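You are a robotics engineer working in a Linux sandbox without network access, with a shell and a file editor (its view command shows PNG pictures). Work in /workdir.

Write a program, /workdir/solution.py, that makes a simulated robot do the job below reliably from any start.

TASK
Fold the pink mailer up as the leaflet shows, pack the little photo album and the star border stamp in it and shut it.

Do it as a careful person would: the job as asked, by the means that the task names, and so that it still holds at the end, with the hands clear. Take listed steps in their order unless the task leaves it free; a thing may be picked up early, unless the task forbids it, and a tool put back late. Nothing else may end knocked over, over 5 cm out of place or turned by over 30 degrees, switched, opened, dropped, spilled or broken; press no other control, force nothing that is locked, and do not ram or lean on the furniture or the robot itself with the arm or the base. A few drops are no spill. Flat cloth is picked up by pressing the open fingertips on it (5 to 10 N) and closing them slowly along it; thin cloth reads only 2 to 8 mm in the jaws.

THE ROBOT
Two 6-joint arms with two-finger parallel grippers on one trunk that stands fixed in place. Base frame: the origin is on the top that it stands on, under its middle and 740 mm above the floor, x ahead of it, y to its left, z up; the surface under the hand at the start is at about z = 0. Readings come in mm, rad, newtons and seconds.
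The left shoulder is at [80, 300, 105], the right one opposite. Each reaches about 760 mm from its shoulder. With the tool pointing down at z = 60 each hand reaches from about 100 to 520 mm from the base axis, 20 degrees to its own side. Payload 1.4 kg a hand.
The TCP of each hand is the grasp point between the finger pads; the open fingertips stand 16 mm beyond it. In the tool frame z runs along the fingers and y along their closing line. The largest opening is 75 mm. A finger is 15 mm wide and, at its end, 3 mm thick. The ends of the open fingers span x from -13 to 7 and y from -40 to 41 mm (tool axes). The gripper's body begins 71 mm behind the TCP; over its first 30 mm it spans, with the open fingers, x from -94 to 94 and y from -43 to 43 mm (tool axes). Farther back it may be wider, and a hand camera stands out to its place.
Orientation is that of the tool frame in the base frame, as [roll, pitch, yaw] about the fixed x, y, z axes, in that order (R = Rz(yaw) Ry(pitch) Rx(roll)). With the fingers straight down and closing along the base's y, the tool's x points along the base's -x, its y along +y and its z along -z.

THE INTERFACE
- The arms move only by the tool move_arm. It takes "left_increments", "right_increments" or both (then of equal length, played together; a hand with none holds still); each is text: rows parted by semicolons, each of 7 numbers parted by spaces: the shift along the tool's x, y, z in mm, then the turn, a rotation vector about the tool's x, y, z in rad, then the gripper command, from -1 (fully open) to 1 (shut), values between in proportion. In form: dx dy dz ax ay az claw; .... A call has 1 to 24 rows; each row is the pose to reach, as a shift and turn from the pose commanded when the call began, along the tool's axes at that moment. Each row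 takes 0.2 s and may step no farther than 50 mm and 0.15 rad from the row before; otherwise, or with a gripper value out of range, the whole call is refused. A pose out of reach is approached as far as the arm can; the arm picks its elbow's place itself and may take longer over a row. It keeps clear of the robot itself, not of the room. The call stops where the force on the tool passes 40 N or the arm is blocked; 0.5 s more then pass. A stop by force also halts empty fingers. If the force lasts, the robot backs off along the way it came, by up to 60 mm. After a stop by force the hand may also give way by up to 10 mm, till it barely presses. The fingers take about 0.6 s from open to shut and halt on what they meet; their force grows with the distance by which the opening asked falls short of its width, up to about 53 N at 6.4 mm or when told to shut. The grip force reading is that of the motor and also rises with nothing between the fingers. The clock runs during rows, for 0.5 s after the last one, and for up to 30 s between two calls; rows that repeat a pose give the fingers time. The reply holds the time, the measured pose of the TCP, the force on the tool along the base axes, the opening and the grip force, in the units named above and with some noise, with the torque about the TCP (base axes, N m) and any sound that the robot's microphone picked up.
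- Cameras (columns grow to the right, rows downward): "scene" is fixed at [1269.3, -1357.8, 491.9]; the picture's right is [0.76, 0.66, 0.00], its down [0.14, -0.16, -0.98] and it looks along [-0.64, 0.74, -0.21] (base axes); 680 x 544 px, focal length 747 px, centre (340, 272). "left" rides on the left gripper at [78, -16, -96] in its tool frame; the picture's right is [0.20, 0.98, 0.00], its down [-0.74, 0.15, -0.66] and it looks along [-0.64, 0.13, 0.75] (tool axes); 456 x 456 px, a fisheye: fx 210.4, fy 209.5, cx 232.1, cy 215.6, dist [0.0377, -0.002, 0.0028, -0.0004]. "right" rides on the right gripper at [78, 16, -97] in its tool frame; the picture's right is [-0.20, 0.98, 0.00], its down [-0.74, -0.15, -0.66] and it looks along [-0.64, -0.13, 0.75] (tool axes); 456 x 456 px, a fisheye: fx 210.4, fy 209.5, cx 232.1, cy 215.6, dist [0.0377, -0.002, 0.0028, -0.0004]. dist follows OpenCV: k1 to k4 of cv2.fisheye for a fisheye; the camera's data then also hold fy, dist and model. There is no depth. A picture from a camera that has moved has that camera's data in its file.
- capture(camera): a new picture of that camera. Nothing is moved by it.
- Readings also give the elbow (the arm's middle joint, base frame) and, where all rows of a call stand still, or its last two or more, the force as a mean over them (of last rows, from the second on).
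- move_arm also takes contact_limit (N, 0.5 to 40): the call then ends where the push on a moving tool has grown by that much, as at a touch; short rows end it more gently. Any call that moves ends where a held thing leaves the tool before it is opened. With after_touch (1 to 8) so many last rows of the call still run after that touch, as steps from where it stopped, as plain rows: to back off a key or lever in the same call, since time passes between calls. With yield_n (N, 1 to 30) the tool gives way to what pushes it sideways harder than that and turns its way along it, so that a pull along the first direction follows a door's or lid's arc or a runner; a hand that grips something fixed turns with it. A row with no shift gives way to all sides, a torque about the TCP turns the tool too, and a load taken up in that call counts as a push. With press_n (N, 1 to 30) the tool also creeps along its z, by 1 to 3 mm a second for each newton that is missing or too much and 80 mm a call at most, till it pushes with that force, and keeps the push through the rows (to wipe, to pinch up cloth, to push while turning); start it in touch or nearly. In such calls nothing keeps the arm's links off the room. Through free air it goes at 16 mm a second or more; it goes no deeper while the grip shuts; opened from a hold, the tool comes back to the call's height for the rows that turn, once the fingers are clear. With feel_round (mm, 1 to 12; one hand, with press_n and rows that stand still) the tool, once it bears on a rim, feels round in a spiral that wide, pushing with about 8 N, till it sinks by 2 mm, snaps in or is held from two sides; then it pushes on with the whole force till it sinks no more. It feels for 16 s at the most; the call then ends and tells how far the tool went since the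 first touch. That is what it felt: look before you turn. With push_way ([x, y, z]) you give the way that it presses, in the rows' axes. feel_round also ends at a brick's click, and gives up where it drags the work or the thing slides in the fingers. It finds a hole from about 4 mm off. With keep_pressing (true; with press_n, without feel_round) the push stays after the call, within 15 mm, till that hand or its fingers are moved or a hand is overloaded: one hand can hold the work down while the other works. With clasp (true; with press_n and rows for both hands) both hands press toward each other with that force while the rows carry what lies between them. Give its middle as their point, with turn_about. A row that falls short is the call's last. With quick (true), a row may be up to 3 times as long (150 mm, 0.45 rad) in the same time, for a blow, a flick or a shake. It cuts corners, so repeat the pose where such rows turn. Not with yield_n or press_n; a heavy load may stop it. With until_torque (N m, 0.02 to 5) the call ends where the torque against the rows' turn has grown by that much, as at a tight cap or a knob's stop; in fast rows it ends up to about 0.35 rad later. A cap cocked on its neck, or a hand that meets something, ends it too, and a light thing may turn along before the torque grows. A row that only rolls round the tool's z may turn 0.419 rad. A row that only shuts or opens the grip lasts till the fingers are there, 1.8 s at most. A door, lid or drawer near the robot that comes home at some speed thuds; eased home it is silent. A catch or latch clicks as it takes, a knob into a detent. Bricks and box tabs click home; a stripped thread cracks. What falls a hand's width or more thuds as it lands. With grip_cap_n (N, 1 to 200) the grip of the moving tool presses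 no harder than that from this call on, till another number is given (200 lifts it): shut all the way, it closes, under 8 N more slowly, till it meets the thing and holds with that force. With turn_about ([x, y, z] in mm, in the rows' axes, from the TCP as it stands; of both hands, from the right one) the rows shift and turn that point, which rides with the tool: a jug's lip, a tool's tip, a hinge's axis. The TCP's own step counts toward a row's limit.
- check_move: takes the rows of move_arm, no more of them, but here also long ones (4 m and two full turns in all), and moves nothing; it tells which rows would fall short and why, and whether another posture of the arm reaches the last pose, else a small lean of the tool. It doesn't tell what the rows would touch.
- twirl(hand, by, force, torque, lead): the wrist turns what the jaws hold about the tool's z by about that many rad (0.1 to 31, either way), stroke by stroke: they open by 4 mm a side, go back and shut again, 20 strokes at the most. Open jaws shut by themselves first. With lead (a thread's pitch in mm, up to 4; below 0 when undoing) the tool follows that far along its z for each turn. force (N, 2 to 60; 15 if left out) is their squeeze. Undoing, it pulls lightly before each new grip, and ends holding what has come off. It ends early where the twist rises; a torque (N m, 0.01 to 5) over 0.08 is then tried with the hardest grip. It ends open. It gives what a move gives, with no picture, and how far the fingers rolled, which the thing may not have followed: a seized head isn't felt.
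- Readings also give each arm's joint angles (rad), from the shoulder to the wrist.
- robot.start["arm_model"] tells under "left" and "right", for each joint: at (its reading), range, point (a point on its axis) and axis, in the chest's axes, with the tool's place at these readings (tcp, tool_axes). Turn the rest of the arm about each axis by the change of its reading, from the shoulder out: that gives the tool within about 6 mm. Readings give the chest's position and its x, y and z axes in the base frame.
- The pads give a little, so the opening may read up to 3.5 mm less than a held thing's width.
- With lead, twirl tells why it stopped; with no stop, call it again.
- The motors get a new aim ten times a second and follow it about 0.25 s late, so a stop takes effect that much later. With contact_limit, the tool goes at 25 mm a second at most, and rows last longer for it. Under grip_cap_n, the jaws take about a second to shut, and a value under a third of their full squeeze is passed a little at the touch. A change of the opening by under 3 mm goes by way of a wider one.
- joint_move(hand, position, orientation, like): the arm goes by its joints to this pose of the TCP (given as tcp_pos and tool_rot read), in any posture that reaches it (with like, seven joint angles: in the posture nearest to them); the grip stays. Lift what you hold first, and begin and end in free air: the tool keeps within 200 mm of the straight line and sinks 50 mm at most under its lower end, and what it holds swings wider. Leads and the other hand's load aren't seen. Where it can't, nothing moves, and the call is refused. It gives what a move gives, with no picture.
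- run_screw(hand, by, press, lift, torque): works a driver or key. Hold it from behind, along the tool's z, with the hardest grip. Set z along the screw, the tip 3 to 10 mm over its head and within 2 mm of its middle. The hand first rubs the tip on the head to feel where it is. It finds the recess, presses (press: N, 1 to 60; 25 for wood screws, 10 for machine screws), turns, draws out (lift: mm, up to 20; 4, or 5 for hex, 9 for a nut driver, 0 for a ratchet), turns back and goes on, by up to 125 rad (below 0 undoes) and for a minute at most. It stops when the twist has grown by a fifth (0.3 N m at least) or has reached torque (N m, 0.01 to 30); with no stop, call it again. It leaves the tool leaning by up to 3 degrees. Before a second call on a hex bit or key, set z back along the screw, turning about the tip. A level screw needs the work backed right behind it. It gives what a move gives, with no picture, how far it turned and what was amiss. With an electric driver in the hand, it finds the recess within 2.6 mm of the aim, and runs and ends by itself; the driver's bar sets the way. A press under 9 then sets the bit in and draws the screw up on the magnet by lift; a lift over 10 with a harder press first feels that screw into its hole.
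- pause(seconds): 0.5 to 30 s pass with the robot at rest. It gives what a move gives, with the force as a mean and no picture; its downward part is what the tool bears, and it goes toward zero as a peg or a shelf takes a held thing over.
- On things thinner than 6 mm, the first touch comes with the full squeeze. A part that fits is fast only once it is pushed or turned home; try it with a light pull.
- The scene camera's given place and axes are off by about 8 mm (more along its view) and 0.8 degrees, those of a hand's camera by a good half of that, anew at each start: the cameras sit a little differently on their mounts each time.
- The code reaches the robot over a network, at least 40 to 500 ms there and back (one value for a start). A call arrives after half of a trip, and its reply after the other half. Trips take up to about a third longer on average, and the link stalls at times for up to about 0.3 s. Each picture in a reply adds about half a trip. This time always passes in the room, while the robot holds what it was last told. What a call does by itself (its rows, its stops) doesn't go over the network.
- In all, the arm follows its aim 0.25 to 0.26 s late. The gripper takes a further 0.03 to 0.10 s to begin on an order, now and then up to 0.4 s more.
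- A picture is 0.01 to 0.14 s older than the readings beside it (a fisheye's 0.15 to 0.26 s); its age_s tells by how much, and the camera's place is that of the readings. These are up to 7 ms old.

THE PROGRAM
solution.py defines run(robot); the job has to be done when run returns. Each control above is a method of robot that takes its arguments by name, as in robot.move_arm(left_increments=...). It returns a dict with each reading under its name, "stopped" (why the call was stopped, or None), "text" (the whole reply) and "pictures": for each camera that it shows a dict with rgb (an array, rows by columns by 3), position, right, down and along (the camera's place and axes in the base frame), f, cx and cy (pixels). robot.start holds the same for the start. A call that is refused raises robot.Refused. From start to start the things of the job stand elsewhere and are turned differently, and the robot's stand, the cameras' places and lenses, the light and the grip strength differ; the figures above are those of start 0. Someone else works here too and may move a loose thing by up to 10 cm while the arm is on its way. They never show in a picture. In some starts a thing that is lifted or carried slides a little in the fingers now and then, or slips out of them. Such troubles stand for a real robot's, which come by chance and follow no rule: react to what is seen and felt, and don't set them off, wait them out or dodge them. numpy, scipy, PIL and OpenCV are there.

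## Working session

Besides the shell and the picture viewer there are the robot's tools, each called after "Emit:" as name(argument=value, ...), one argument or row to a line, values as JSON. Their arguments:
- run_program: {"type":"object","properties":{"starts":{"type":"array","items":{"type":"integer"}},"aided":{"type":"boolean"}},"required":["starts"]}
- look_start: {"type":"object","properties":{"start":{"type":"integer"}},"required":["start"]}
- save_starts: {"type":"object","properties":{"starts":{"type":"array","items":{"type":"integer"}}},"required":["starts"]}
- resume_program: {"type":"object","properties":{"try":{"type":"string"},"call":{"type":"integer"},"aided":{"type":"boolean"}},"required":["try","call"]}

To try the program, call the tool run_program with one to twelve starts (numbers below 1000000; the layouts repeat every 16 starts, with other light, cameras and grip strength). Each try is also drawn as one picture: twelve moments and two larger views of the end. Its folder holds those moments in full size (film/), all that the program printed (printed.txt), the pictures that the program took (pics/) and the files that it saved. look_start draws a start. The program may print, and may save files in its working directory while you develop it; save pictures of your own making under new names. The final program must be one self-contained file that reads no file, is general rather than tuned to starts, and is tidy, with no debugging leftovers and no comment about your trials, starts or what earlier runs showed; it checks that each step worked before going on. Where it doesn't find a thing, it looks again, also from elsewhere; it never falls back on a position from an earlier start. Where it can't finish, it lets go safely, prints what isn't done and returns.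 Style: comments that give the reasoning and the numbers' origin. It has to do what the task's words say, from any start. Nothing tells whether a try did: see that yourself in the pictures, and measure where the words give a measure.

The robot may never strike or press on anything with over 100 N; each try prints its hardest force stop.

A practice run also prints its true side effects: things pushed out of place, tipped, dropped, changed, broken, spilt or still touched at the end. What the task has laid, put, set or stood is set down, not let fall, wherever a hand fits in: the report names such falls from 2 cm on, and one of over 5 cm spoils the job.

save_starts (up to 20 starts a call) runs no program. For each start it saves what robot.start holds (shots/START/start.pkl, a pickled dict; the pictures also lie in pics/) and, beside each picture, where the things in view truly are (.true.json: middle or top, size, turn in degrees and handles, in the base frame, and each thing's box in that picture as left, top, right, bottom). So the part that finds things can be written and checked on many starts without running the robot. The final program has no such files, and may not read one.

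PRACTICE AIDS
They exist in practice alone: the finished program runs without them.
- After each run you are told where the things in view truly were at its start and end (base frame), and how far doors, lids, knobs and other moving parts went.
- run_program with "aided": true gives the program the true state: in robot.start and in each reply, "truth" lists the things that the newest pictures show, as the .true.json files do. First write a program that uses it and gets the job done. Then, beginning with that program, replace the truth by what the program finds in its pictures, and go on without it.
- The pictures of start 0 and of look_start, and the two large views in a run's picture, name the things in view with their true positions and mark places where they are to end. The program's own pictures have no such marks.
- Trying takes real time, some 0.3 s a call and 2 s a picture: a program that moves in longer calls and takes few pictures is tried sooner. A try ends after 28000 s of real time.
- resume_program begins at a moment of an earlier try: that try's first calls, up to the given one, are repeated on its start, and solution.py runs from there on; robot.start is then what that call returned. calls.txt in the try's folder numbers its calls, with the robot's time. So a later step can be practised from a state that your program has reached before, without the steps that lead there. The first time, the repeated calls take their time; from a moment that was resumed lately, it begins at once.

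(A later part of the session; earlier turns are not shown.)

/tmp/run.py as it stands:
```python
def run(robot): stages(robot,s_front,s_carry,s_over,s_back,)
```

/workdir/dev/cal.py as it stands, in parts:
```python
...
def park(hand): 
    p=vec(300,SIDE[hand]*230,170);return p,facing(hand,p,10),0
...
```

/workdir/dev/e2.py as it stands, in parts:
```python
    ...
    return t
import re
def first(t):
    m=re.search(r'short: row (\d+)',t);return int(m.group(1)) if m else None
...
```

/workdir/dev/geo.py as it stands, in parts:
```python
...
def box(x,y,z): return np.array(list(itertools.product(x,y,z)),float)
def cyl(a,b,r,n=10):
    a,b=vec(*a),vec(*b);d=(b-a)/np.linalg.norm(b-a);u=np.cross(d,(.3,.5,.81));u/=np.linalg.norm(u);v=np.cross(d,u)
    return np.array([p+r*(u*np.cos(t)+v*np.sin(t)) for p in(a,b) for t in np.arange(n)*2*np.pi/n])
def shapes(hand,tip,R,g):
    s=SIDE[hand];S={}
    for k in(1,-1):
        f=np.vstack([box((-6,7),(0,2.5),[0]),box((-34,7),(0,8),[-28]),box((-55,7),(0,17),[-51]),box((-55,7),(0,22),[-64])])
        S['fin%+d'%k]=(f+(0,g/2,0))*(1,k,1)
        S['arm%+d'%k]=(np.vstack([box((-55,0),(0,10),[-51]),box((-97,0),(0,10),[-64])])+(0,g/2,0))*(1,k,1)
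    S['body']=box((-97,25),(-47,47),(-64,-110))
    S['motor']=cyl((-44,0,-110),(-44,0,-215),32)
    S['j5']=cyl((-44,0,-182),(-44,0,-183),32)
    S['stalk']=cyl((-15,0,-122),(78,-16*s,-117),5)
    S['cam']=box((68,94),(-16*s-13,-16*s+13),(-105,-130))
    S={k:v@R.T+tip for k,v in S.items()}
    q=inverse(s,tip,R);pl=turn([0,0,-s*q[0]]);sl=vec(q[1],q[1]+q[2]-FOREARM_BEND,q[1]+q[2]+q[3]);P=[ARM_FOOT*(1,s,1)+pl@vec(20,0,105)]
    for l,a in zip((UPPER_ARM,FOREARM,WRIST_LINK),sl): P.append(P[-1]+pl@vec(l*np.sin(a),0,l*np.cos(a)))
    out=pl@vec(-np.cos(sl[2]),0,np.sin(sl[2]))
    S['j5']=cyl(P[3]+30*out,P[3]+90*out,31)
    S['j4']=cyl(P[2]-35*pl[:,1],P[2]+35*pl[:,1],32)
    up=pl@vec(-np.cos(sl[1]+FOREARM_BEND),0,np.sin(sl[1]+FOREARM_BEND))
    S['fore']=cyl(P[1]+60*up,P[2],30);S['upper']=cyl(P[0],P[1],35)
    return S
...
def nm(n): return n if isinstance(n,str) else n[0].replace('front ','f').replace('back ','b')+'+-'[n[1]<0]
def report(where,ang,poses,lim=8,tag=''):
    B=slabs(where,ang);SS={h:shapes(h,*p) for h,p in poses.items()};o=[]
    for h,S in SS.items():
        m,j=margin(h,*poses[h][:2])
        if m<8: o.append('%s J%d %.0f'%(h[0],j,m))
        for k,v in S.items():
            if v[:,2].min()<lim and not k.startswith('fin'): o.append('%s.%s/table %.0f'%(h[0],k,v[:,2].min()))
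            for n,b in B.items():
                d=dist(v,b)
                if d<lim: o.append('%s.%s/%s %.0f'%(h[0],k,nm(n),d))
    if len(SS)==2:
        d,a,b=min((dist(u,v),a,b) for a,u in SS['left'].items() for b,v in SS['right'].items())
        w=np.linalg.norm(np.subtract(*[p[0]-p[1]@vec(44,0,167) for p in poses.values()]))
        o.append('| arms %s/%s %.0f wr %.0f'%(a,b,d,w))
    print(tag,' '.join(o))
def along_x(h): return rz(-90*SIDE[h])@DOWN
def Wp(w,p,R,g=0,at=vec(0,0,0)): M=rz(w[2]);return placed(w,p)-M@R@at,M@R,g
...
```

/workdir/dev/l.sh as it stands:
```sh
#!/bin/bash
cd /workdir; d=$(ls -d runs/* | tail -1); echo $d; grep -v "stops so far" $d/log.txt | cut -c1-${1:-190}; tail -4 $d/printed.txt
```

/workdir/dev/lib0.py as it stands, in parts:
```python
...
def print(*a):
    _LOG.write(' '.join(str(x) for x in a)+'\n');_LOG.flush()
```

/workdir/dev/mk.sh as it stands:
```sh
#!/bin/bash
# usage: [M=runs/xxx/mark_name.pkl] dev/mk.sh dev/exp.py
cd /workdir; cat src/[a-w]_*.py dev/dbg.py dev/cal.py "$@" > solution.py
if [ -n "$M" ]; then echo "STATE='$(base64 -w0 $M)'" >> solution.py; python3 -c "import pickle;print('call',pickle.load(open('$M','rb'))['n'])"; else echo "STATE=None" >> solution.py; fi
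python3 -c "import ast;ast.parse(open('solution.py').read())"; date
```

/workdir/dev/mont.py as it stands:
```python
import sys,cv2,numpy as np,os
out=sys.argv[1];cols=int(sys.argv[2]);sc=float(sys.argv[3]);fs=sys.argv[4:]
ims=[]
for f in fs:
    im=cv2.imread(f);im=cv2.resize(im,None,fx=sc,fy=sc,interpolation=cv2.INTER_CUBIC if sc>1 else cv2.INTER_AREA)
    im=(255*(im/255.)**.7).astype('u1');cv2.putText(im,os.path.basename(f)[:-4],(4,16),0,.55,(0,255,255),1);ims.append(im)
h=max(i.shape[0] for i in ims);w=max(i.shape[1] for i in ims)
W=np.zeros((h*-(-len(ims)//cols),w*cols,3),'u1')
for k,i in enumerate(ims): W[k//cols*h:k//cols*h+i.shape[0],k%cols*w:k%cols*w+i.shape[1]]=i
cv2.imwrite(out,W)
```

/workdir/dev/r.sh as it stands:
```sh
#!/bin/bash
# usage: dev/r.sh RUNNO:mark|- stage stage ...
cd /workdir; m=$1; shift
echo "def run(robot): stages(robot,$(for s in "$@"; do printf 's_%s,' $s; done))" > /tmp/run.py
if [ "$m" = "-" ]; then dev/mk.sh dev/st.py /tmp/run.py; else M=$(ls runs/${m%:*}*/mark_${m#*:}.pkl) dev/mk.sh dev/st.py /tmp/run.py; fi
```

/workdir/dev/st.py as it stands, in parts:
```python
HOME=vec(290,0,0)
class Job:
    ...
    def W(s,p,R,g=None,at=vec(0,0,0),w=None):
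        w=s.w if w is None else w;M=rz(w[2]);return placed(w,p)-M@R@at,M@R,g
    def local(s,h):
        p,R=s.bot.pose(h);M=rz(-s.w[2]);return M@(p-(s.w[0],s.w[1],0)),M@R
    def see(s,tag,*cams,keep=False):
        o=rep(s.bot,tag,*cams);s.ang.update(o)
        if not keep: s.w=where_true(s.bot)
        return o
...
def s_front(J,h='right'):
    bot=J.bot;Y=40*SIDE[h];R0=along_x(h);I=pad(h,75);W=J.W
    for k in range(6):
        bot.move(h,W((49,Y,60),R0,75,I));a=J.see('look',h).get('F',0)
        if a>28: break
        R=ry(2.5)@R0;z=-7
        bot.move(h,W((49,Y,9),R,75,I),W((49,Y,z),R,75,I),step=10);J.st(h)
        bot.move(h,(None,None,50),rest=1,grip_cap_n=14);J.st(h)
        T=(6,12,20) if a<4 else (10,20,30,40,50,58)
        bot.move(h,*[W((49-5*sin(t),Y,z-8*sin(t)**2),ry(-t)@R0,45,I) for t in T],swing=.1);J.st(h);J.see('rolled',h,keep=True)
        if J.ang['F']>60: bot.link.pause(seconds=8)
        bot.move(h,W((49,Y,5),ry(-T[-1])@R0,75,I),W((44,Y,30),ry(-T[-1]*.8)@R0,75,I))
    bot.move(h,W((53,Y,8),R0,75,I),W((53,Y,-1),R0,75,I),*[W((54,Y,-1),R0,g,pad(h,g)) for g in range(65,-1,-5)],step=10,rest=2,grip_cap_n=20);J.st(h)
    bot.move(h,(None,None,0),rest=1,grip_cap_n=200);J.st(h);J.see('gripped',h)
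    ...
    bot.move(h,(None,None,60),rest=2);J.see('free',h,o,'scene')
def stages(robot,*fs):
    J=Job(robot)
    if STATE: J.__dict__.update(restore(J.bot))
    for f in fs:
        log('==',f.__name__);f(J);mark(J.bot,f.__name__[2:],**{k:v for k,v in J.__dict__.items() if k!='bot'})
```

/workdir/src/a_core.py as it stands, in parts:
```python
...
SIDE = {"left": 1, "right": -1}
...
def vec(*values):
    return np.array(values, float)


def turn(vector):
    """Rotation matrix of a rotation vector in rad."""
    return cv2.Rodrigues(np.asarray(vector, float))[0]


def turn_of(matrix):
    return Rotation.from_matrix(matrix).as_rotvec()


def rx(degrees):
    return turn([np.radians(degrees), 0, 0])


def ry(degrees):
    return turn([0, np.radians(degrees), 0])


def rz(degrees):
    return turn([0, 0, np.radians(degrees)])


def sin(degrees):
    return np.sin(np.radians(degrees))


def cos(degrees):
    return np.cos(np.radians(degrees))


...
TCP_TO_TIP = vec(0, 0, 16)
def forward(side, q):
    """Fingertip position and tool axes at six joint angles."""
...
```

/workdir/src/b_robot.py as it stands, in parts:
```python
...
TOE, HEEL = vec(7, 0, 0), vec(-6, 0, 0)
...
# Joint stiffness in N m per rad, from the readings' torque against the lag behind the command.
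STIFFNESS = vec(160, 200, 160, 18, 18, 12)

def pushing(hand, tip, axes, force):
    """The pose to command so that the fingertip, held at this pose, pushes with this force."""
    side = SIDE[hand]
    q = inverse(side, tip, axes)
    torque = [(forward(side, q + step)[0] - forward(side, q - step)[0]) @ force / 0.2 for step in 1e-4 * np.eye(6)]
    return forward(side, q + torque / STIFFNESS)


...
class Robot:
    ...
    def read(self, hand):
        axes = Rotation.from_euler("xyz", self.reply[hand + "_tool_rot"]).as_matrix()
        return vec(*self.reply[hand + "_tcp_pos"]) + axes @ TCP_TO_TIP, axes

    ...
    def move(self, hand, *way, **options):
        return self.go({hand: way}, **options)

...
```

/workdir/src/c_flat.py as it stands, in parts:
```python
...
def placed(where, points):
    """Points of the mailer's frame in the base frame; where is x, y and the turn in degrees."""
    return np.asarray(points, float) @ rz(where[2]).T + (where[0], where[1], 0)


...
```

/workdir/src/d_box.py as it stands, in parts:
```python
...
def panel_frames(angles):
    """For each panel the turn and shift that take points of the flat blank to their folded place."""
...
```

View /workdir/m.png

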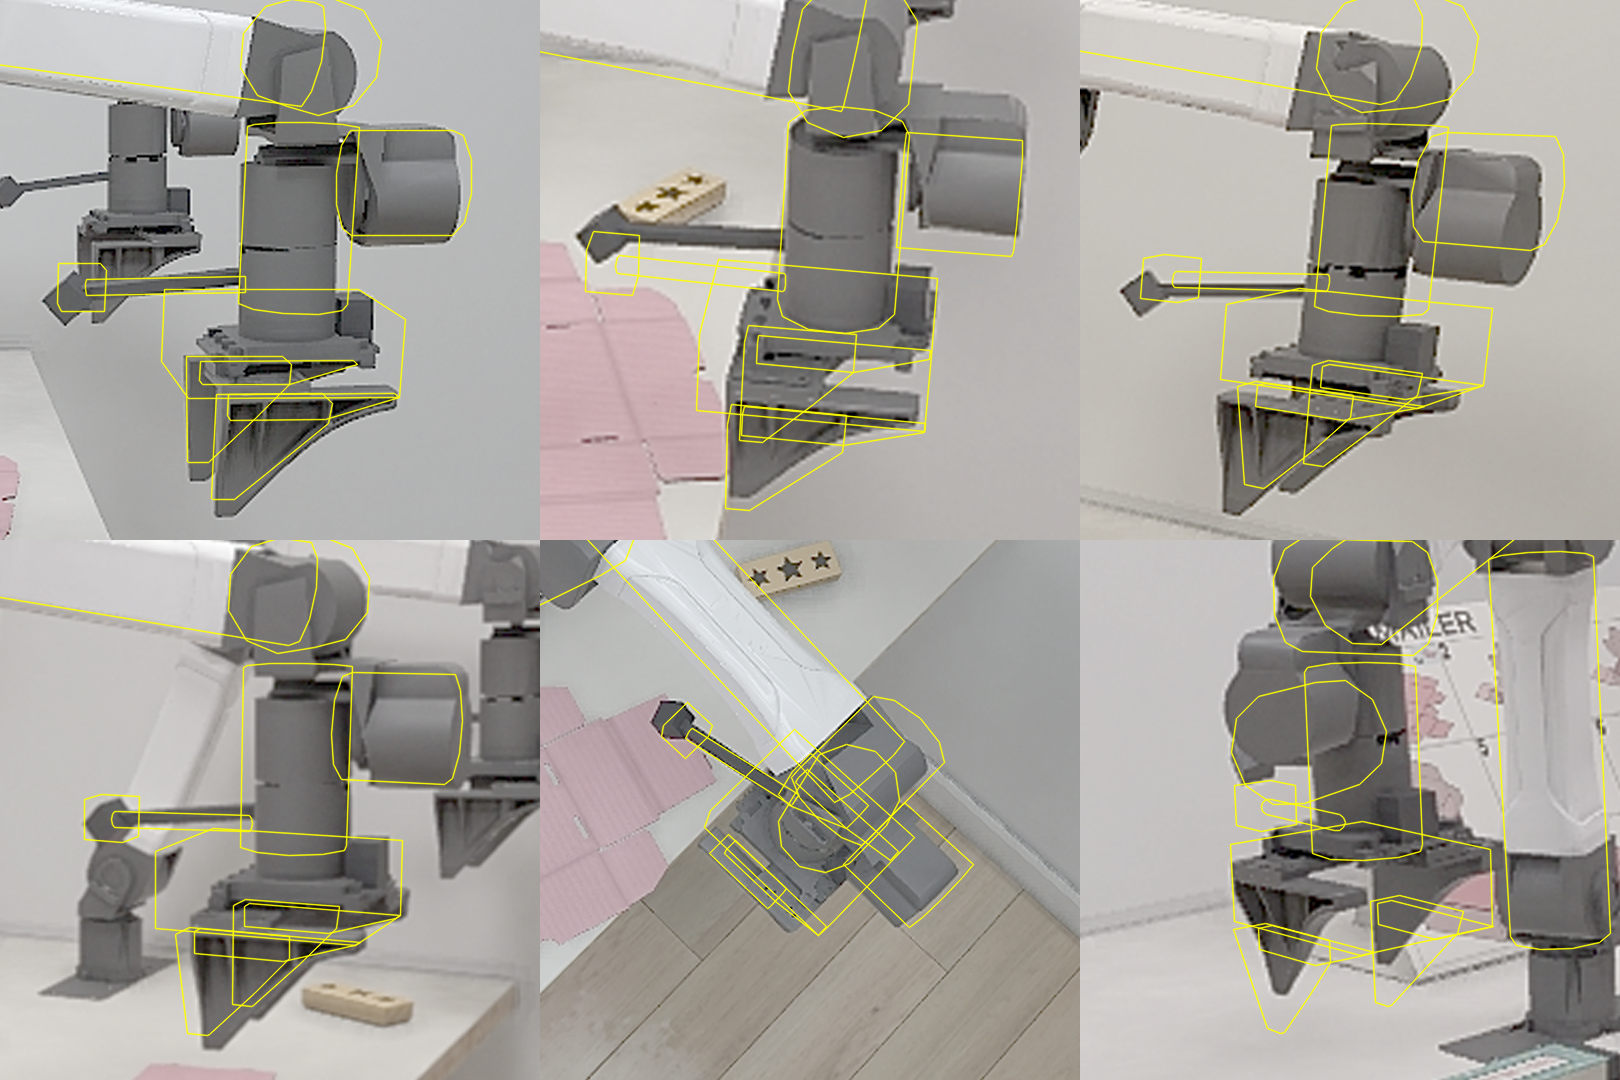

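```bash
cd /workdir; python3 - <<'E'
s=open('dev/geo.py').read()
s=s.replace("S['body']=box((-97,25),(-47,47),(-64,-110))","S['body']=box((-94,7),(-45,45),(-68,-94));S['plug']=box((-94,-70),(-15,15),(-90,-118))")
s=s.replace("cyl((-44,0,-110),(-44,0,-215),32)","cyl((-44,0,-90),(-44,0,-200),30)").replace("box((68,94),(-16*s-13,-16*s+13),(-105,-130))","box((70,98),(-16*s-14,-16*s+12),(-105,-133))")
open('dev/geo.py','w').write(s)
E
cat > /tmp/a.py <<'E'
exec(open('dev/geo.py').read())
w=vec(372,-15,9);RL=ry(-32)@rx(-25)@along_x('left')
report(w,{},{'left':Wp(w,(-62,40,15.8),turn(np.radians([-4,-4.5,1.5]))@RL)},25)
d=np.vstack([np.loadtxt(f) for f in glob.glob('runs/*/joints.txt')])
E=[];T=[]
for r in d:
    s=int(r[1]);q=r[8:14];J=[]
    for st in 1e-4*np.eye(6):
        (a,A),(b,B)=forward(s,q+st),forward(s,q-st);J.append(np.r_[((a-A@TCP_TO_TIP)-(b-B@TCP_TO_TIP))/.2,turn_of(A@B.T)/2e-4])
    E.append(q-r[2:8]);T.append(np.array(J)@r[14:20])
E=np.array(E);T=np.array(T);np.set_printoptions(precision=3)
for j in range(6):
    k=np.polyfit(T[:,j],E[:,j],1);print(j+1,'K',1/k[0],'off deg',np.degrees(k[1]),'res deg',np.degrees(np.std(E[:,j]-np.polyval(k,T[:,j]))),'tau sd',T[:,j].std(),np.polyfit(E[:,j],T[:,j],1))
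E
python3 /tmp/a.py; python3 dev/mont.py m.png 3 1 runs/022_start11/v092_sc_s.png runs/022_start11/v107_60_s.png runs/022_start11/v110_90_s.png
```

```text
 l.fin+1/base 11 l.fin+1/back 10 l.fin-1/base 10 l.fin-1/back 8
1 K 461.04950103519093 off deg -0.04822270688747728 res deg 0.1577674659031126 tau sd 0.5582487577838845 [74.704  0.175]
2 K 438.41356739047285 off deg 0.021921288354424938 res deg 0.2745126701742231 tau sd 2.691291119802444 [272.45   -0.883]
3 K 434.2405694607099 off deg -0.04805630959636042 res deg 0.2967315397900275 tau sd 2.1289467573768035 [205.23   -0.613]
4 K 41.45492304185568 off deg 0.21251100286670063 res deg 0.9543631900800279 tau sd 0.39041226466560086 [10.042  0.023]
5 K 19.006578228100114 off deg 0.2507066781825527 res deg 0.49954390612386973 tau sd 0.2707936771195244 [13.828 -0.033]
6 K 13.886375714733513 off deg -0.004553859655711092 res deg 0.3788015820660997 tau sd 0.13897166791175514 [ 9.667 -0.008]
```

View /workdir/m.png

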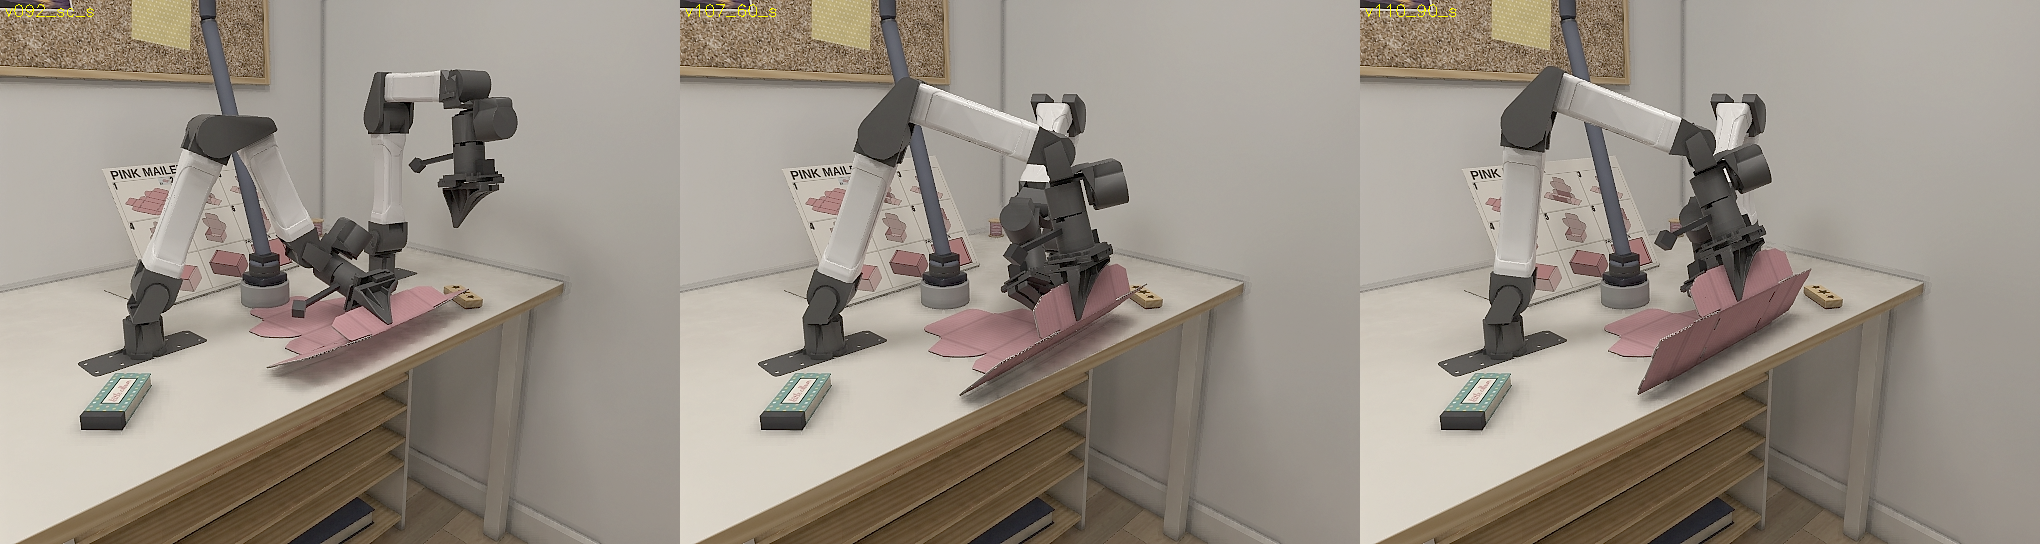

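```bash
cd /workdir; cat >> /tmp/a.py <<'E'
np.set_printoptions(precision=2)
for i in np.argsort(-np.abs(d[:,14:17]).max(1))[:60:3]: print(int(d[i,0]),int(d[i,1]),np.degrees(E[i]),T[i],d[i,14:20])
E
python3 /tmp/a.py | tail -20
```

```text
86 -1 [ 0.51 -1.37 -0.64  0.07  2.06 -3.14] [ 3.21 -9.83 -7.05 -0.83  0.9  -1.03] [-8.4   5.7  34.6  -0.36  3.61 -0.54]
87 -1 [-0.14 -0.62 -0.26 -3.96  4.21 -4.1 ] [ 1.28 -7.28 -2.31 -0.67  0.95 -0.6 ] [-5.5  -6.9  26.2   0.83  2.71  1.4 ]
55 -1 [ 0.08 -0.61 -1.27  2.18  0.84  0.17] [-0.09 -6.64 -4.86  0.53  0.13 -0.01] [ 1.1   0.6  22.6   0.11  0.06  0.01]
56 -1 [ 0.16 -0.76 -0.61  1.33  0.08 -0.21] [ 1.86 -5.79 -4.88  0.03 -0.18 -0.01] [-4.1   4.7  20.5   0.2   0.49 -0.05]
61 -1 [ 0.06 -0.62 -0.92  1.6   0.48  0.25] [ 0.39 -6.04 -4.88 -0.02 -0.01  0.01] [ 1.2   2.8  19.6   0.05 -0.03  0.01]
54 -1 [ 0.   -0.81 -0.63  1.34  0.26  0.41] [ 0.46 -5.58 -3.57  0.76  0.05  0.11] [-1.8   0.4  18.9   0.01 -0.22 -0.02]
55 -1 [ 0.03 -0.69 -0.84  1.55  0.74  0.12] [-0.04 -5.45 -4.29  0.21  0.09 -0.02] [ 1.6   1.3  18.4   0.05  0.09  0.01]
69 -1 [-0.   -0.83 -0.64  1.4   0.16  0.01] [ 0.01 -5.26 -4.28  0.1  -0.14 -0.01] [ 2.    1.9  17.6   0.13  0.31  0.  ]
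68 -1 [ 0.1  -0.78 -0.7   1.43  0.42  0.4 ] [-0.03 -4.89 -3.51  0.42  0.13 -0.01] [ 0.6   0.4  16.5   0.04  0.03  0.01]
73 -1 [ 0.08 -0.66 -0.6   1.46  2.86 -0.56] [ 1.23 -4.15 -3.1   0.34  0.58 -0.11] [-4.1   2.2  15.3   0.34  0.46 -0.12]
85 -1 [-0.14  0.02 -0.21 -2.13  2.49 -2.04] [-0.34 -3.08 -1.33 -0.21  0.45 -0.26] [ 0.5  -2.8  10.8   0.36  1.18  0.45]
93 -1 [ 0.03 -0.82  0.22  0.1   1.15 -0.7 ] [-0.16 -2.84 -2.39  0.1   0.17 -0.05] [ 1.2   0.6  10.2  -0.02  0.11  0.  ]
83 -1 [-0.13 -0.41 -0.3   0.7  -0.33 -0.23] [-0.61 -2.99 -2.94 -0.32  0.11 -0.05] [ 3.6   1.    9.9   0.13  0.35 -0.07]
85 -1 [-0.04 -0.47 -0.41  0.71  0.28 -0.37] [-0.3  -2.72 -2.8  -0.38  0.09 -0.11] [3.1  1.6  9.   0.07 0.27 0.02]
70 -1 [ 0.07 -0.2  -0.35  1.84  3.86 -1.01] [ 0.54 -2.1  -1.92  0.08  0.91 -0.25] [ 0.    2.9   7.8   0.06  0.16 -0.04]
103 1 [-0.45 -0.28 -0.62 -2.09  1.25 -0.5 ] [ 0.27 -2.39 -2.42 -0.87  0.31 -0.18] [-0.4  -0.6   7.1   0.   -0.01 -0.02]
105 -1 [-0.43  1.25  0.05 -2.03  1.44  0.18] [-0.41 -0.12 -1.76 -1.34  0.67 -0.14] [ 5.7   4.2   1.1  -0.55 -0.11 -0.33]
81 -1 [-0.04  0.15  0.16 -0.78  0.35 -0.81] [ 0.3  -1.15 -0.7  -0.12 -0.15 -0.04] [-0.6  -0.5   3.6   0.25  0.5   0.26]
63 -1 [-0.14 -0.46  0.13  0.37  1.18 -1.1 ] [ 0.38 -0.71 -0.44  0.15  0.16 -0.05] [-1.4   0.5   2.8   0.03  0.07 -0.03]
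90 -1 [ 0.12  0.43 -0.56 -0.06  0.72  0.11] [-0.21  0.38  0.96  0.71  0.08  0.08] [-1.8  -2.5  -0.6  -0.02 -0.04 -0.01]
```

```bash
cd /workdir; sed -i 's/STIFFNESS = vec(160, 200, 160, 18, 18, 12)/STIFFNESS = vec(350, 400, 350, 14, 13.5, 10)/' src/b_robot.py
python3 - <<'E'
s=open('dev/geo.py').read()
s=s.replace("B=slabs(where,ang);","B=slabs(where,ang);B['mast']=cyl((-10,0,0),(-10,0,85),55,16);B['pole']=cyl((-10,0,80),(-110,0,500),20);B['leaflet']=box((-300,-100),(-600,600),(0,300));")
open('dev/geo.py','w').write(s)
E
cat > /tmp/a.py <<'E'
exec(open('dev/geo.py').read())
RH=rx(32)@along_x('right');p=vec(56.5,-58,18);H=vec(56.5,0,1.5)
for w in (vec(330,-20,0),vec(330,-40,15),vec(330,-40,-15)):
  print(w)
  RL=ry(-30)@rx(-15)@along_x('left')
  for th in(0,45,70,90,100,120,145):
    t=np.interp(th,(0,90,145),(0,10,48));q=vec(-56.5,0,1.5)+113*vec(cos(th),0,sin(th))
    P={'right':Wp(w,q+ry(-t)@(p-H),ry(-t)@RH,3)}
    if th<=90:P['left']=Wp(w,(-76,70,3),RL,0,TOE)
    import builtins
    def slabs(where,ang,th=th):
        o={}
        for n,(A,b) in panel_frames(ang).items():
            c=np.array([(x,y,z) for z in(0,3) for x,y in PANELS[n][3]])@A.T+b;piv=vec(-56.5,0,1.5);o[n]=placed(where,(c-piv)@ry(-th).T+piv)
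        return o
    report(w,{'back':th,'front':90+t-th},P,15,th)
E
python3 /tmp/a.py | sed 's/r.fin[+-]1\/front [-0-9]* //g;s/r.fin[+-]1\/fear- [-0-9]* //g'
```

```text
[330. -20.   0.]
0 r.fin+1/base 11 r.arm+1/front -0 r.arm+1/fear- -0 r.fin-1/base 11 r.arm-1/front 0 r.arm-1/fear- 0 r.body/front 15 r.body/fear- 11 l.fin+1/back -0 l.fin+1/bear+ 14 l.fin-1/back -1 l.fin-1/bear+ 14 | arms arm+1/arm+1 66 wr 281
45 r.fin+1/base 12 r.arm+1/front 0 r.arm+1/fear- 0 r.fin-1/base 12 r.arm-1/front 0 r.arm-1/fear- 0 r.body/front 15 r.body/fear- 11 l.fin+1/back -0 l.fin+1/bear+ 14 l.fin-1/back -1 l.fin-1/bear+ 14 | arms body/arm+1 56 wr 266
70 r.fin+1/base 12 r.arm+1/front -0 r.arm+1/fear- 0 r.fin-1/base 12 r.arm-1/front 0 r.arm-1/fear- -0 r.body/front 15 r.body/fear- 11 l.fin+1/back -0 l.fin+1/bear+ 14 l.fin-1/back -1 l.fin-1/bear+ 14 | arms j5/body 42 wr 250
90 r.fin+1/base 13 r.arm+1/front -0 r.arm+1/fear- 0 r.fin-1/base 13 r.arm-1/front 0 r.arm-1/fear- 0 r.body/front 15 r.body/fear- 11 l.fin+1/back 0 l.fin+1/bear+ 14 l.fin-1/back -1 l.fin-1/bear+ 14 l.body/base 12 l.body/outer+ 12 | arms j5/body 22 wr 234
100 r.fin+1/base 13 r.arm+1/front -0 r.arm+1/fear- -0 r.fin-1/base 13 r.arm-1/front 0 r.arm-1/fear- -0 r.body/front 15 r.body/fear- 11
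120 r.fin+1/base 13 r.arm+1/front 0 r.arm+1/fear- 0 r.fin-1/base 13 r.arm-1/front -0 r.arm-1/fear- -0 r.body/front 15 r.body/fear- 11
145 r.fin+1/base 13 r.arm+1/front -0 r.arm+1/fear- -0 r.fin-1/base 13 r.arm-1/front 0 r.arm-1/fear- 0 r.body/front 15 r.body/fear- 11
[330. -40.  15.]
0 r.fin+1/base 11 r.arm+1/front 0 r.arm+1/fear- 0 r.fin-1/base 11 r.arm-1/front -0 r.arm-1/fear- -0 r.body/front 15 r.body/fear- 11 l.fin+1/back -0 l.fin+1/bear+ 14 l.fin-1/back -1 l.fin-1/bear+ 14 | arms motor/upper 62 wr 281
45 r.fin+1/base 12 r.arm+1/front -0 r.arm+1/fear- -0 r.fin-1/base 12 r.arm-1/front 0 r.arm-1/fear- -0 r.body/front 15 r.body/fear- 11 l.fin+1/back -0 l.fin+1/bear+ 14 l.fin-1/back -1 l.fin-1/bear+ 14 | arms j5/upper 40 wr 266
70 r.fin+1/base 12 r.arm+1/front -0 r.arm+1/fear- 0 r.fin-1/base 12 r.arm-1/front -0 r.arm-1/fear- -0 r.body/front 15 r.body/fear- 11 l.fin+1/back -0 l.fin+1/bear+ 14 l.fin-1/back -1 l.fin-1/bear+ 14 | arms body/arm+1 42 wr 250
90 r.fin+1/base 13 r.arm+1/front -0 r.arm+1/fear- -0 r.fin-1/base 13 r.arm-1/front -0 r.arm-1/fear- 0 r.body/front 15 r.body/fear- 11 l.fin+1/back 0 l.fin+1/bear+ 14 l.fin-1/back -1 l.fin-1/bear+ 14 l.body/base 12 l.body/outer+ 12 | arms j5/body 29 wr 234
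100 r.fin+1/base 13 r.arm+1/front -0 r.arm+1/fear- -0 r.fin-1/base 13 r.arm-1/front 0 r.arm-1/fear- -0 r.body/front 15 r.body/fear- 11
120 r.fin+1/base 13 r.arm+1/front 0 r.arm+1/fear- 0 r.fin-1/base 13 r.arm-1/front -0 r.arm-1/fear- -0 r.body/front 15 r.body/fear- 11 r.upper/leaflet 10
145 r.fin+1/base 13 r.arm+1/front -0 r.arm+1/fear- 0 r.fin-1/base 13 r.arm-1/front 0 r.arm-1/fear- 0 r.body/front 15 r.body/fear- 11
[330. -40. -15.]
0 r.fin+1/base 11 r.arm+1/front -0 r.arm+1/fear- -0 r.fin-1/base 11 r.arm-1/front -0 r.arm-1/fear- 0 r.body/front 15 r.body/fear- 11 l.fin+1/back 0 l.fin+1/bear+ 14 l.fin-1/back -1 l.fin-1/bear+ 14 | arms arm+1/arm+1 66 wr 281
45 r.fin+1/base 12 r.arm+1/front 0 r.arm+1/fear- 0 r.fin-1/base 12 r.arm-1/front -0 r.arm-1/fear- -0 r.body/front 15 r.body/fear- 11 l.fin+1/back -0 l.fin+1/bear+ 14 l.fin-1/back -1 l.fin-1/bear+ 14 | arms body/arm+1 56 wr 266
70 r.fin+1/base 12 r.arm+1/front -0 r.arm+1/fear- 0 r.fin-1/base 12 r.arm-1/front -0 r.arm-1/fear- 0 r.body/front 15 r.body/fear- 11 l.fin+1/back -0 l.fin+1/bear+ 14 l.fin-1/back -1 l.fin-1/bear+ 14 | arms body/arm+1 42 wr 250
90 r.fin+1/base 13 r.arm+1/front -0 r.arm+1/fear- 0 r.fin-1/base 13 r.arm-1/front -0 r.arm-1/fear- -0 r.body/front 15 r.body/fear- 11 l.fin+1/back 0 l.fin+1/bear+ 14 l.fin-1/back -1 l.fin-1/bear+ 14 l.body/base 12 l.body/outer+ 12 | arms j5/body 22 wr 234
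100 r.fin+1/base 13 r.arm+1/front 0 r.arm+1/fear- 0 r.fin-1/base 13 r.arm-1/front -0 r.arm-1/fear- -0 r.body/front 15 r.body/fear- 11
120 r.fin+1/base 13 r.arm+1/front 0 r.arm+1/fear- 0 r.fin-1/base 13 r.arm-1/front -0 r.arm-1/fear- -0 r.body/front 15 r.body/fear- 11
145 r.fin+1/base 13 r.arm+1/front -0 r.arm+1/fear- -0 r.fin-1/base 13 r.arm-1/front 0 r.arm-1/fear- 0 r.body/front 15 r.body/fear- 11 r.j5/pole -6
```

```bash
cd /workdir; python3 - <<'E'
s=open('dev/geo.py').read()
s=s.replace("def report(where,ang,poses,lim=8,tag=''):","import re\ndef report(where,ang,poses,lim=8,tag='',skip='^$'):").replace("print(tag,' '.join(o))","print(tag,' '.join(x for x in o if not re.search(skip,x)))")
open('dev/geo.py','w').write(s)
s=open('dev/st.py').read()
a=s.index("    bot.move(h,W((53,Y,8),R0,75,I)");b=s.index("def stages")
s=s[:a]+'''def hold_axes(h): return rx(-32*SIDE[h])@along_x(h)
def press(J,h,P,F): return (*pushing(h,P[0],P[1],rz(J.w[2])@vec(*F)),P[2])
def s_grip(J,h='right',y=58):
    bot=J.bot;Y=y*SIDE[h];R=hold_axes(h);W=J.W;a=J.ang['F']
    x=56.5+31*cos(a)
    bot.move(h,W((x,Y+25*SIDE[h],75),R,75),W((x,Y,18),R,75),*[W((x+(56.5-x)*k,Y,18),R,75*(1-k)) for k in np.linspace(0,1,11)],step=12,rest=2,grip_cap_n=25);J.st(h)
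    bot.move(h,(None,None,0),rest=1,grip_cap_n=200);J.st(h);J.see('gripped',h)
def carry(J,h,w,dz=-2):
    bot=J.bot;p,R=J.local(h)
    bot.move(h,J.W(p+(0,0,6),R),J.W(p+(0,0,6),R,w=w),J.W(p+(0,0,dz),R,w=w),step=15,swing=.06);J.see('carried',h,'scene');J.st(h)
def s_back(J,h='right',o='left'):
    bot=J.bot;p,R=J.local(h);carry(J,h,vec(330,-20,3),0);H=vec(56.5,0,1.5);W=J.W
    RL=ry(-30)@rx(-15)@along_x(o)
    bot.move(o,W((-85,70,50),RL,0,TOE),W((-76,70,8),RL,0,TOE));bot.move(o,W((-76,70,1),RL,0,TOE),press(J,o,W((-76,70,2),RL,0,TOE),(3,0,-14)),step=5);J.st(o)
    def P(th,c=0,f=0):
        t=np.interp(th,(0,90,145),(0,10,48));q=vec(-56.5,0,1.5)+(113-c)*vec(cos(th),0,sin(th))
        return press(J,h,W(q+ry(-t)@(p-H),ry(-t)@R),(0,0,-f))
    bot.move(h,*[P(t) for t in range(0,61,10)],step=15);J.st(h);J.see('60',h,keep=True)
    bot.move(h,P(70),P(80,1),P(92,3),step=15);J.st(h);J.st(o);J.see('90',h,'scene',keep=True)
    bot.move(o,W((-80,70,8),RL,0,TOE),W((-100,90,40),RL,0,TOE),W((-100,130,70),RL,0,TOE),W((-110,230,150),along_x(o),0),park(o))
    J.see('left','scene',keep=True)
    bot.move(h,*[P(t,2,2) for t in range(100,131,10)],step=15);J.st(h);J.see('130',h,'scene',keep=True)
    for t,f in ((140,3),(144,5),(146,8),(148,11)):
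        bot.move(h,P(t,0,f),step=15);J.st(h)
        if J.see(str(t),o,'scene',keep=True).get('B',0)>144: break
    bot.link.pause(seconds=25)
    bot.move(h,*[P(t) for t in range(140,-1,-10)],step=20);J.st(h);J.see('down',h,'scene')
    carry(J,h,HOME)
'''+s[b:]
open('dev/st.py','w').write(s)
E
dev/r.sh 021:cal front grip back
```

```text
call 51
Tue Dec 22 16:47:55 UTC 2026
```

Emit:
resume_program(
  try="021_start11",
  call=51,
  aided=true,
)

```text
start 11: the program ran to its end; ended at 195 s after 62 calls; force stops 0; side effects: swap box front is still touched; swap box flap is still touched; picture: runs/023_start11/film.png
truly, at the start (base frame, mm): pink mailer middle [224.0, -24.0, 2.0], turned 68.0 degrees; little photo album middle [201.0, -413.0, 10.0], turned 134.0 degrees; pink mailer inside top [220.0, -22.0, 3.0], turned 68.0 degrees; star border stamp middle [283.0, 299.0, 11.0], turned 151.0 degrees; pink mailer right inner wall middle [295.0, 151.0, 2.0], turned to 0.0 degrees (shut 90.0, open 0.0); pink mailer right wall top middle [282.0, 120.0, 2.0], turned to 0.0 degrees (shut 90.0, open 0.0); pink mailer right outer wall middle [269.0, 87.0, 2.0], turned to -0.0 degrees (shut 90.0, open 0.0); pink mailer right front ear middle [345.0, 45.0, 2.0], turned to -0.0 degrees (shut 90.0, open 0.0); pink mailer right back ear middle [185.0, 111.0, 2.0], turned to 0.0 degrees (shut 90.0, open 0.0); pink mailer left inner wall middle [152.0, -199.0, 2.0], turned to 0.0 degrees (shut 90.0, open 0.0); pink mailer left wall top middle [165.0, -167.0, 2.0], turned to 0.0 degrees (shut 90.0, open 0.0); pink mailer left front ear middle [262.0, -158.0, 2.0], turned to -0.0 degrees (shut 90.0, open 0.0); pink mailer right lid wing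 middle [100.0, 135.0, 2.0], turned to 0.0 degrees (shut 90.0, open 0.0); pink mailer left outer wall middle [178.0, -135.0, 2.0], turned to -0.0 degrees (shut 90.0, open 0.0); pink mailer front wall middle [305.0, -57.0, 2.0], turned to 0.0 degrees (shut 90.0, open 0.0); pink mailer back wall middle [142.0, 10.0, 2.0], turned to -0.0 degrees (shut 90.0, open 0.0)
truly, at the end (base frame, mm): pink mailer middle [293.0, -3.0, 2.0], turned 90.0 degrees; little photo album middle [201.0, -413.0, 10.0], turned 134.0 degrees; pink mailer inside top [289.0, -3.0, 3.0], turned 90.0 degrees; star border stamp middle [283.0, 299.0, 11.0], turned 151.0 degrees; pink mailer left front ear middle [353.0, -113.0, 31.0], turned to 0.0 degrees (shut 90.0, open 0.0); pink mailer front wall middle [353.0, -3.0, 33.0], turned to 83.5 degrees (shut 90.0, open 0.0); pink mailer left outer wall middle [294.0, -123.0, 2.0], turned to 0.7 degrees (shut 90.0, open 0.0); pink mailer left wall top middle [294.0, -158.0, 2.0], turned to -0.0 degrees (shut 90.0, open 0.0); pink mailer left inner wall middle [294.0, -192.0, 3.0], turned to -0.0 degrees (shut 90.0, open 0.0); pink mailer left back ear middle [207.0, -114.0, 6.0], turned to 0.4 degrees (shut 90.0, open 0.0); pink mailer back wall middle [205.0, -4.0, 6.0], turned to 9.0 degrees (shut 90.0, open 0.0); pink mailer right front ear middle [351.0, 107.0, 32.0], turned to 1.3 degrees (shut 90.0, open 0.0); pink mailer right inner wall middle [292.0, 186.0, 3.0], turned to -0.0 degrees (shut 90.0, open 0.0); pink mailer right outer wall middle [292.0, 117.0, 2.0], turned to 0.7 degrees (shut 90.0, open 0.0); pink mailer right wall top middle [292.0, 152.0, 2.0], turned to -0.0 degrees (shut 90.0, open 0.0); pink mailer right back ear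 middle [206.0, 106.0, 6.0], turned to 0.5 degrees (shut 90.0, open 0.0)
truly, parts that move: pink mailer right inner wall turns from 90 (shut) to 0 (open) degrees: 0 at the start, 0 to 0 on the way, -0 at the end; pink mailer right wall top turns from 90 (shut) to 0 (open) degrees: 0 at the start, 0 to 0 on the way, -0 at the end; pink mailer right outer wall turns from 90 (shut) to 0 (open) degrees: -0 at the start, -0 to 2.4 on the way, 0.7 at the end; pink mailer right front ear turns from 90 (shut) to 0 (open) degrees: -0 at the start, -0 to 1.4 on the way, 1.3 at the end; pink mailer right back ear turns from 90 (shut) to 0 (open) degrees: 0 at the start, 0 to 0.5 on the way, 0.5 at the end; pink mailer left inner wall turns from 90 (shut) to 0 (open) degrees: 0 at the start, 0 to 0 on the way, -0 at the end; pink mailer left wall top turns from 90 (shut) to 0 (open) degrees: 0 at the start, 0 to 0 on the way, -0 at the end; pink mailer left front ear turns from 90 (shut) to 0 (open) degrees: -0 at the start, -0 to -0 on the way, 0 at the end
```

```bash
cd /workdir; dev/l.sh | sed '/s_front/,/MARK front/{/^  /d}'
```

```text
runs/023_start11
== s_front
[53] look box=224,-24,2,-22,0
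[57] rolled F=5 box=226,-25,2,-22,0
[60] look F=5 box=227,-26,2,-22,0
[64] rolled F=10 box=232,-28,2,-22,0
[67] look F=10 box=229,-27,2,-22,0
[71] rolled F=68 box=232,-31,2,-20,0
[75] look F=37 box=231,-31,2,-20,0
MARK front 75
== s_grip
     r [ 58.6 -51.4  24.1] err [2.1 6.6 6.2] rot [ 1.8 -0.1 -0.6] F [-1.2 -4.5 13.5] gap 28.6
     r [ 39.2 -43.   30.5] err [-17.3  15.   12.6] rot [4.8 5.4 0.8] F [-2.9 -5.1 23.1] gap 2.6
[78] gripped F=83 box=210,-14,2,-17,0
MARK grip 78
== s_back
[81] carried F=81 box=327,-14,2,2,1
     r [ 62.7 -57.9  32.8] err [-3.   2.2  2.3] rot [ 0.6  1.1 -0.3] F [-0.2 -0.3  1.7] gap 2.6
     l [-76.3  64.8   5.8] err [ 13.4 -10.3  14.8] rot [-1.7 -4.7  0.1] F [-7.   0.6 18.7] gap 0.0
     r [  9.  -54.  127.5] err [ 7.   1.1 -1.2] rot [-0.1 -2.   0.7] F [ 3.9  0.3 -0.9] gap 2.6
[85] 60 B=55 F=38 box=304,-16,48,2,55 fe+=1 out+=2
     r [-42.5 -52.9 146. ] err [18.2  2.2  5.2] rot [ 0.1 -4.8  0.3] F [ 4.4 -0.8  3.8] gap 2.6
     l [-76.3  64.5   5.8] err [ 13.4 -10.6  14.8] rot [-1.8 -4.7  0.1] F [-4.9  0.7 19.2] gap 0.0
[88] 90 B=79 F=22 box=281,-17,57,1,79 fe+=1 out+=2
[90] left B=48 F=42 box=242,-20,61,0,54 fe+=1
     r [-140.4  -56.1  112.7] err [3.3 2.8 4.8] rot [ 0.8 -1.  -0.2] F [0.7 0.3 2.7] gap 2.6
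[93] 130 B=42 F=80 box=166,-27,40,2,43 fe+=1
     r [-156.2  -56.6   99.9] err [6.3 3.1 8. ] rot [ 1.3 -1.9 -0.6] F [0.9 1.  3.5] gap 2.6
[96] 140 B=36 F=94 box=153,-29,35,2,36 fe+=1
     r [-164.5  -58.2   90.3] err [5.7 3.8 9.4] rot [ 1.7 -1.7 -0.9] F [ 3.2 -0.6  3.4] gap 2.6
[99] 144 B=31 F=102 box=145,-31,31,1,31 fe+=1
     r [-170.1  -60.5   81.4] err [ 5.3  5.4 10.1] rot [ 2.4 -1.4 -1.2] F [ 2.8 -0.2  2.7] gap 2.6
[102] 146 B=27 F=106 box=138,-33,27,1,26 fe+=1
     r [-174.5  -62.6   73.2] err [ 5.7  7.6 10.9] rot [ 3.6 -1.4 -1.9] F [0.6 0.7 3.1] gap 2.6
[105] 148 B=22 F=110 L=-1 box=132,-35,22,0,21 fe+=1
     r [ 60.5 -54.1  30.9] err [-1.5  1.1  0.4] rot [ 0.2  0.5 -0. ] F [-0.6 -0.3  3. ] gap 2.6
[110] down B=9 F=83 box=326,-10,2,1,0 fe+=1
[113] carried B=9 F=84 box=293,-3,2,0,0 fe+=1
     r [ 60.5 -54.3  31.9] err [ 1.2 -0.3  3.1] rot [ 0.2 -0.5  0.3] F [ 2.5 -1.2  8.6] gap 2.6
MARK back 113
```

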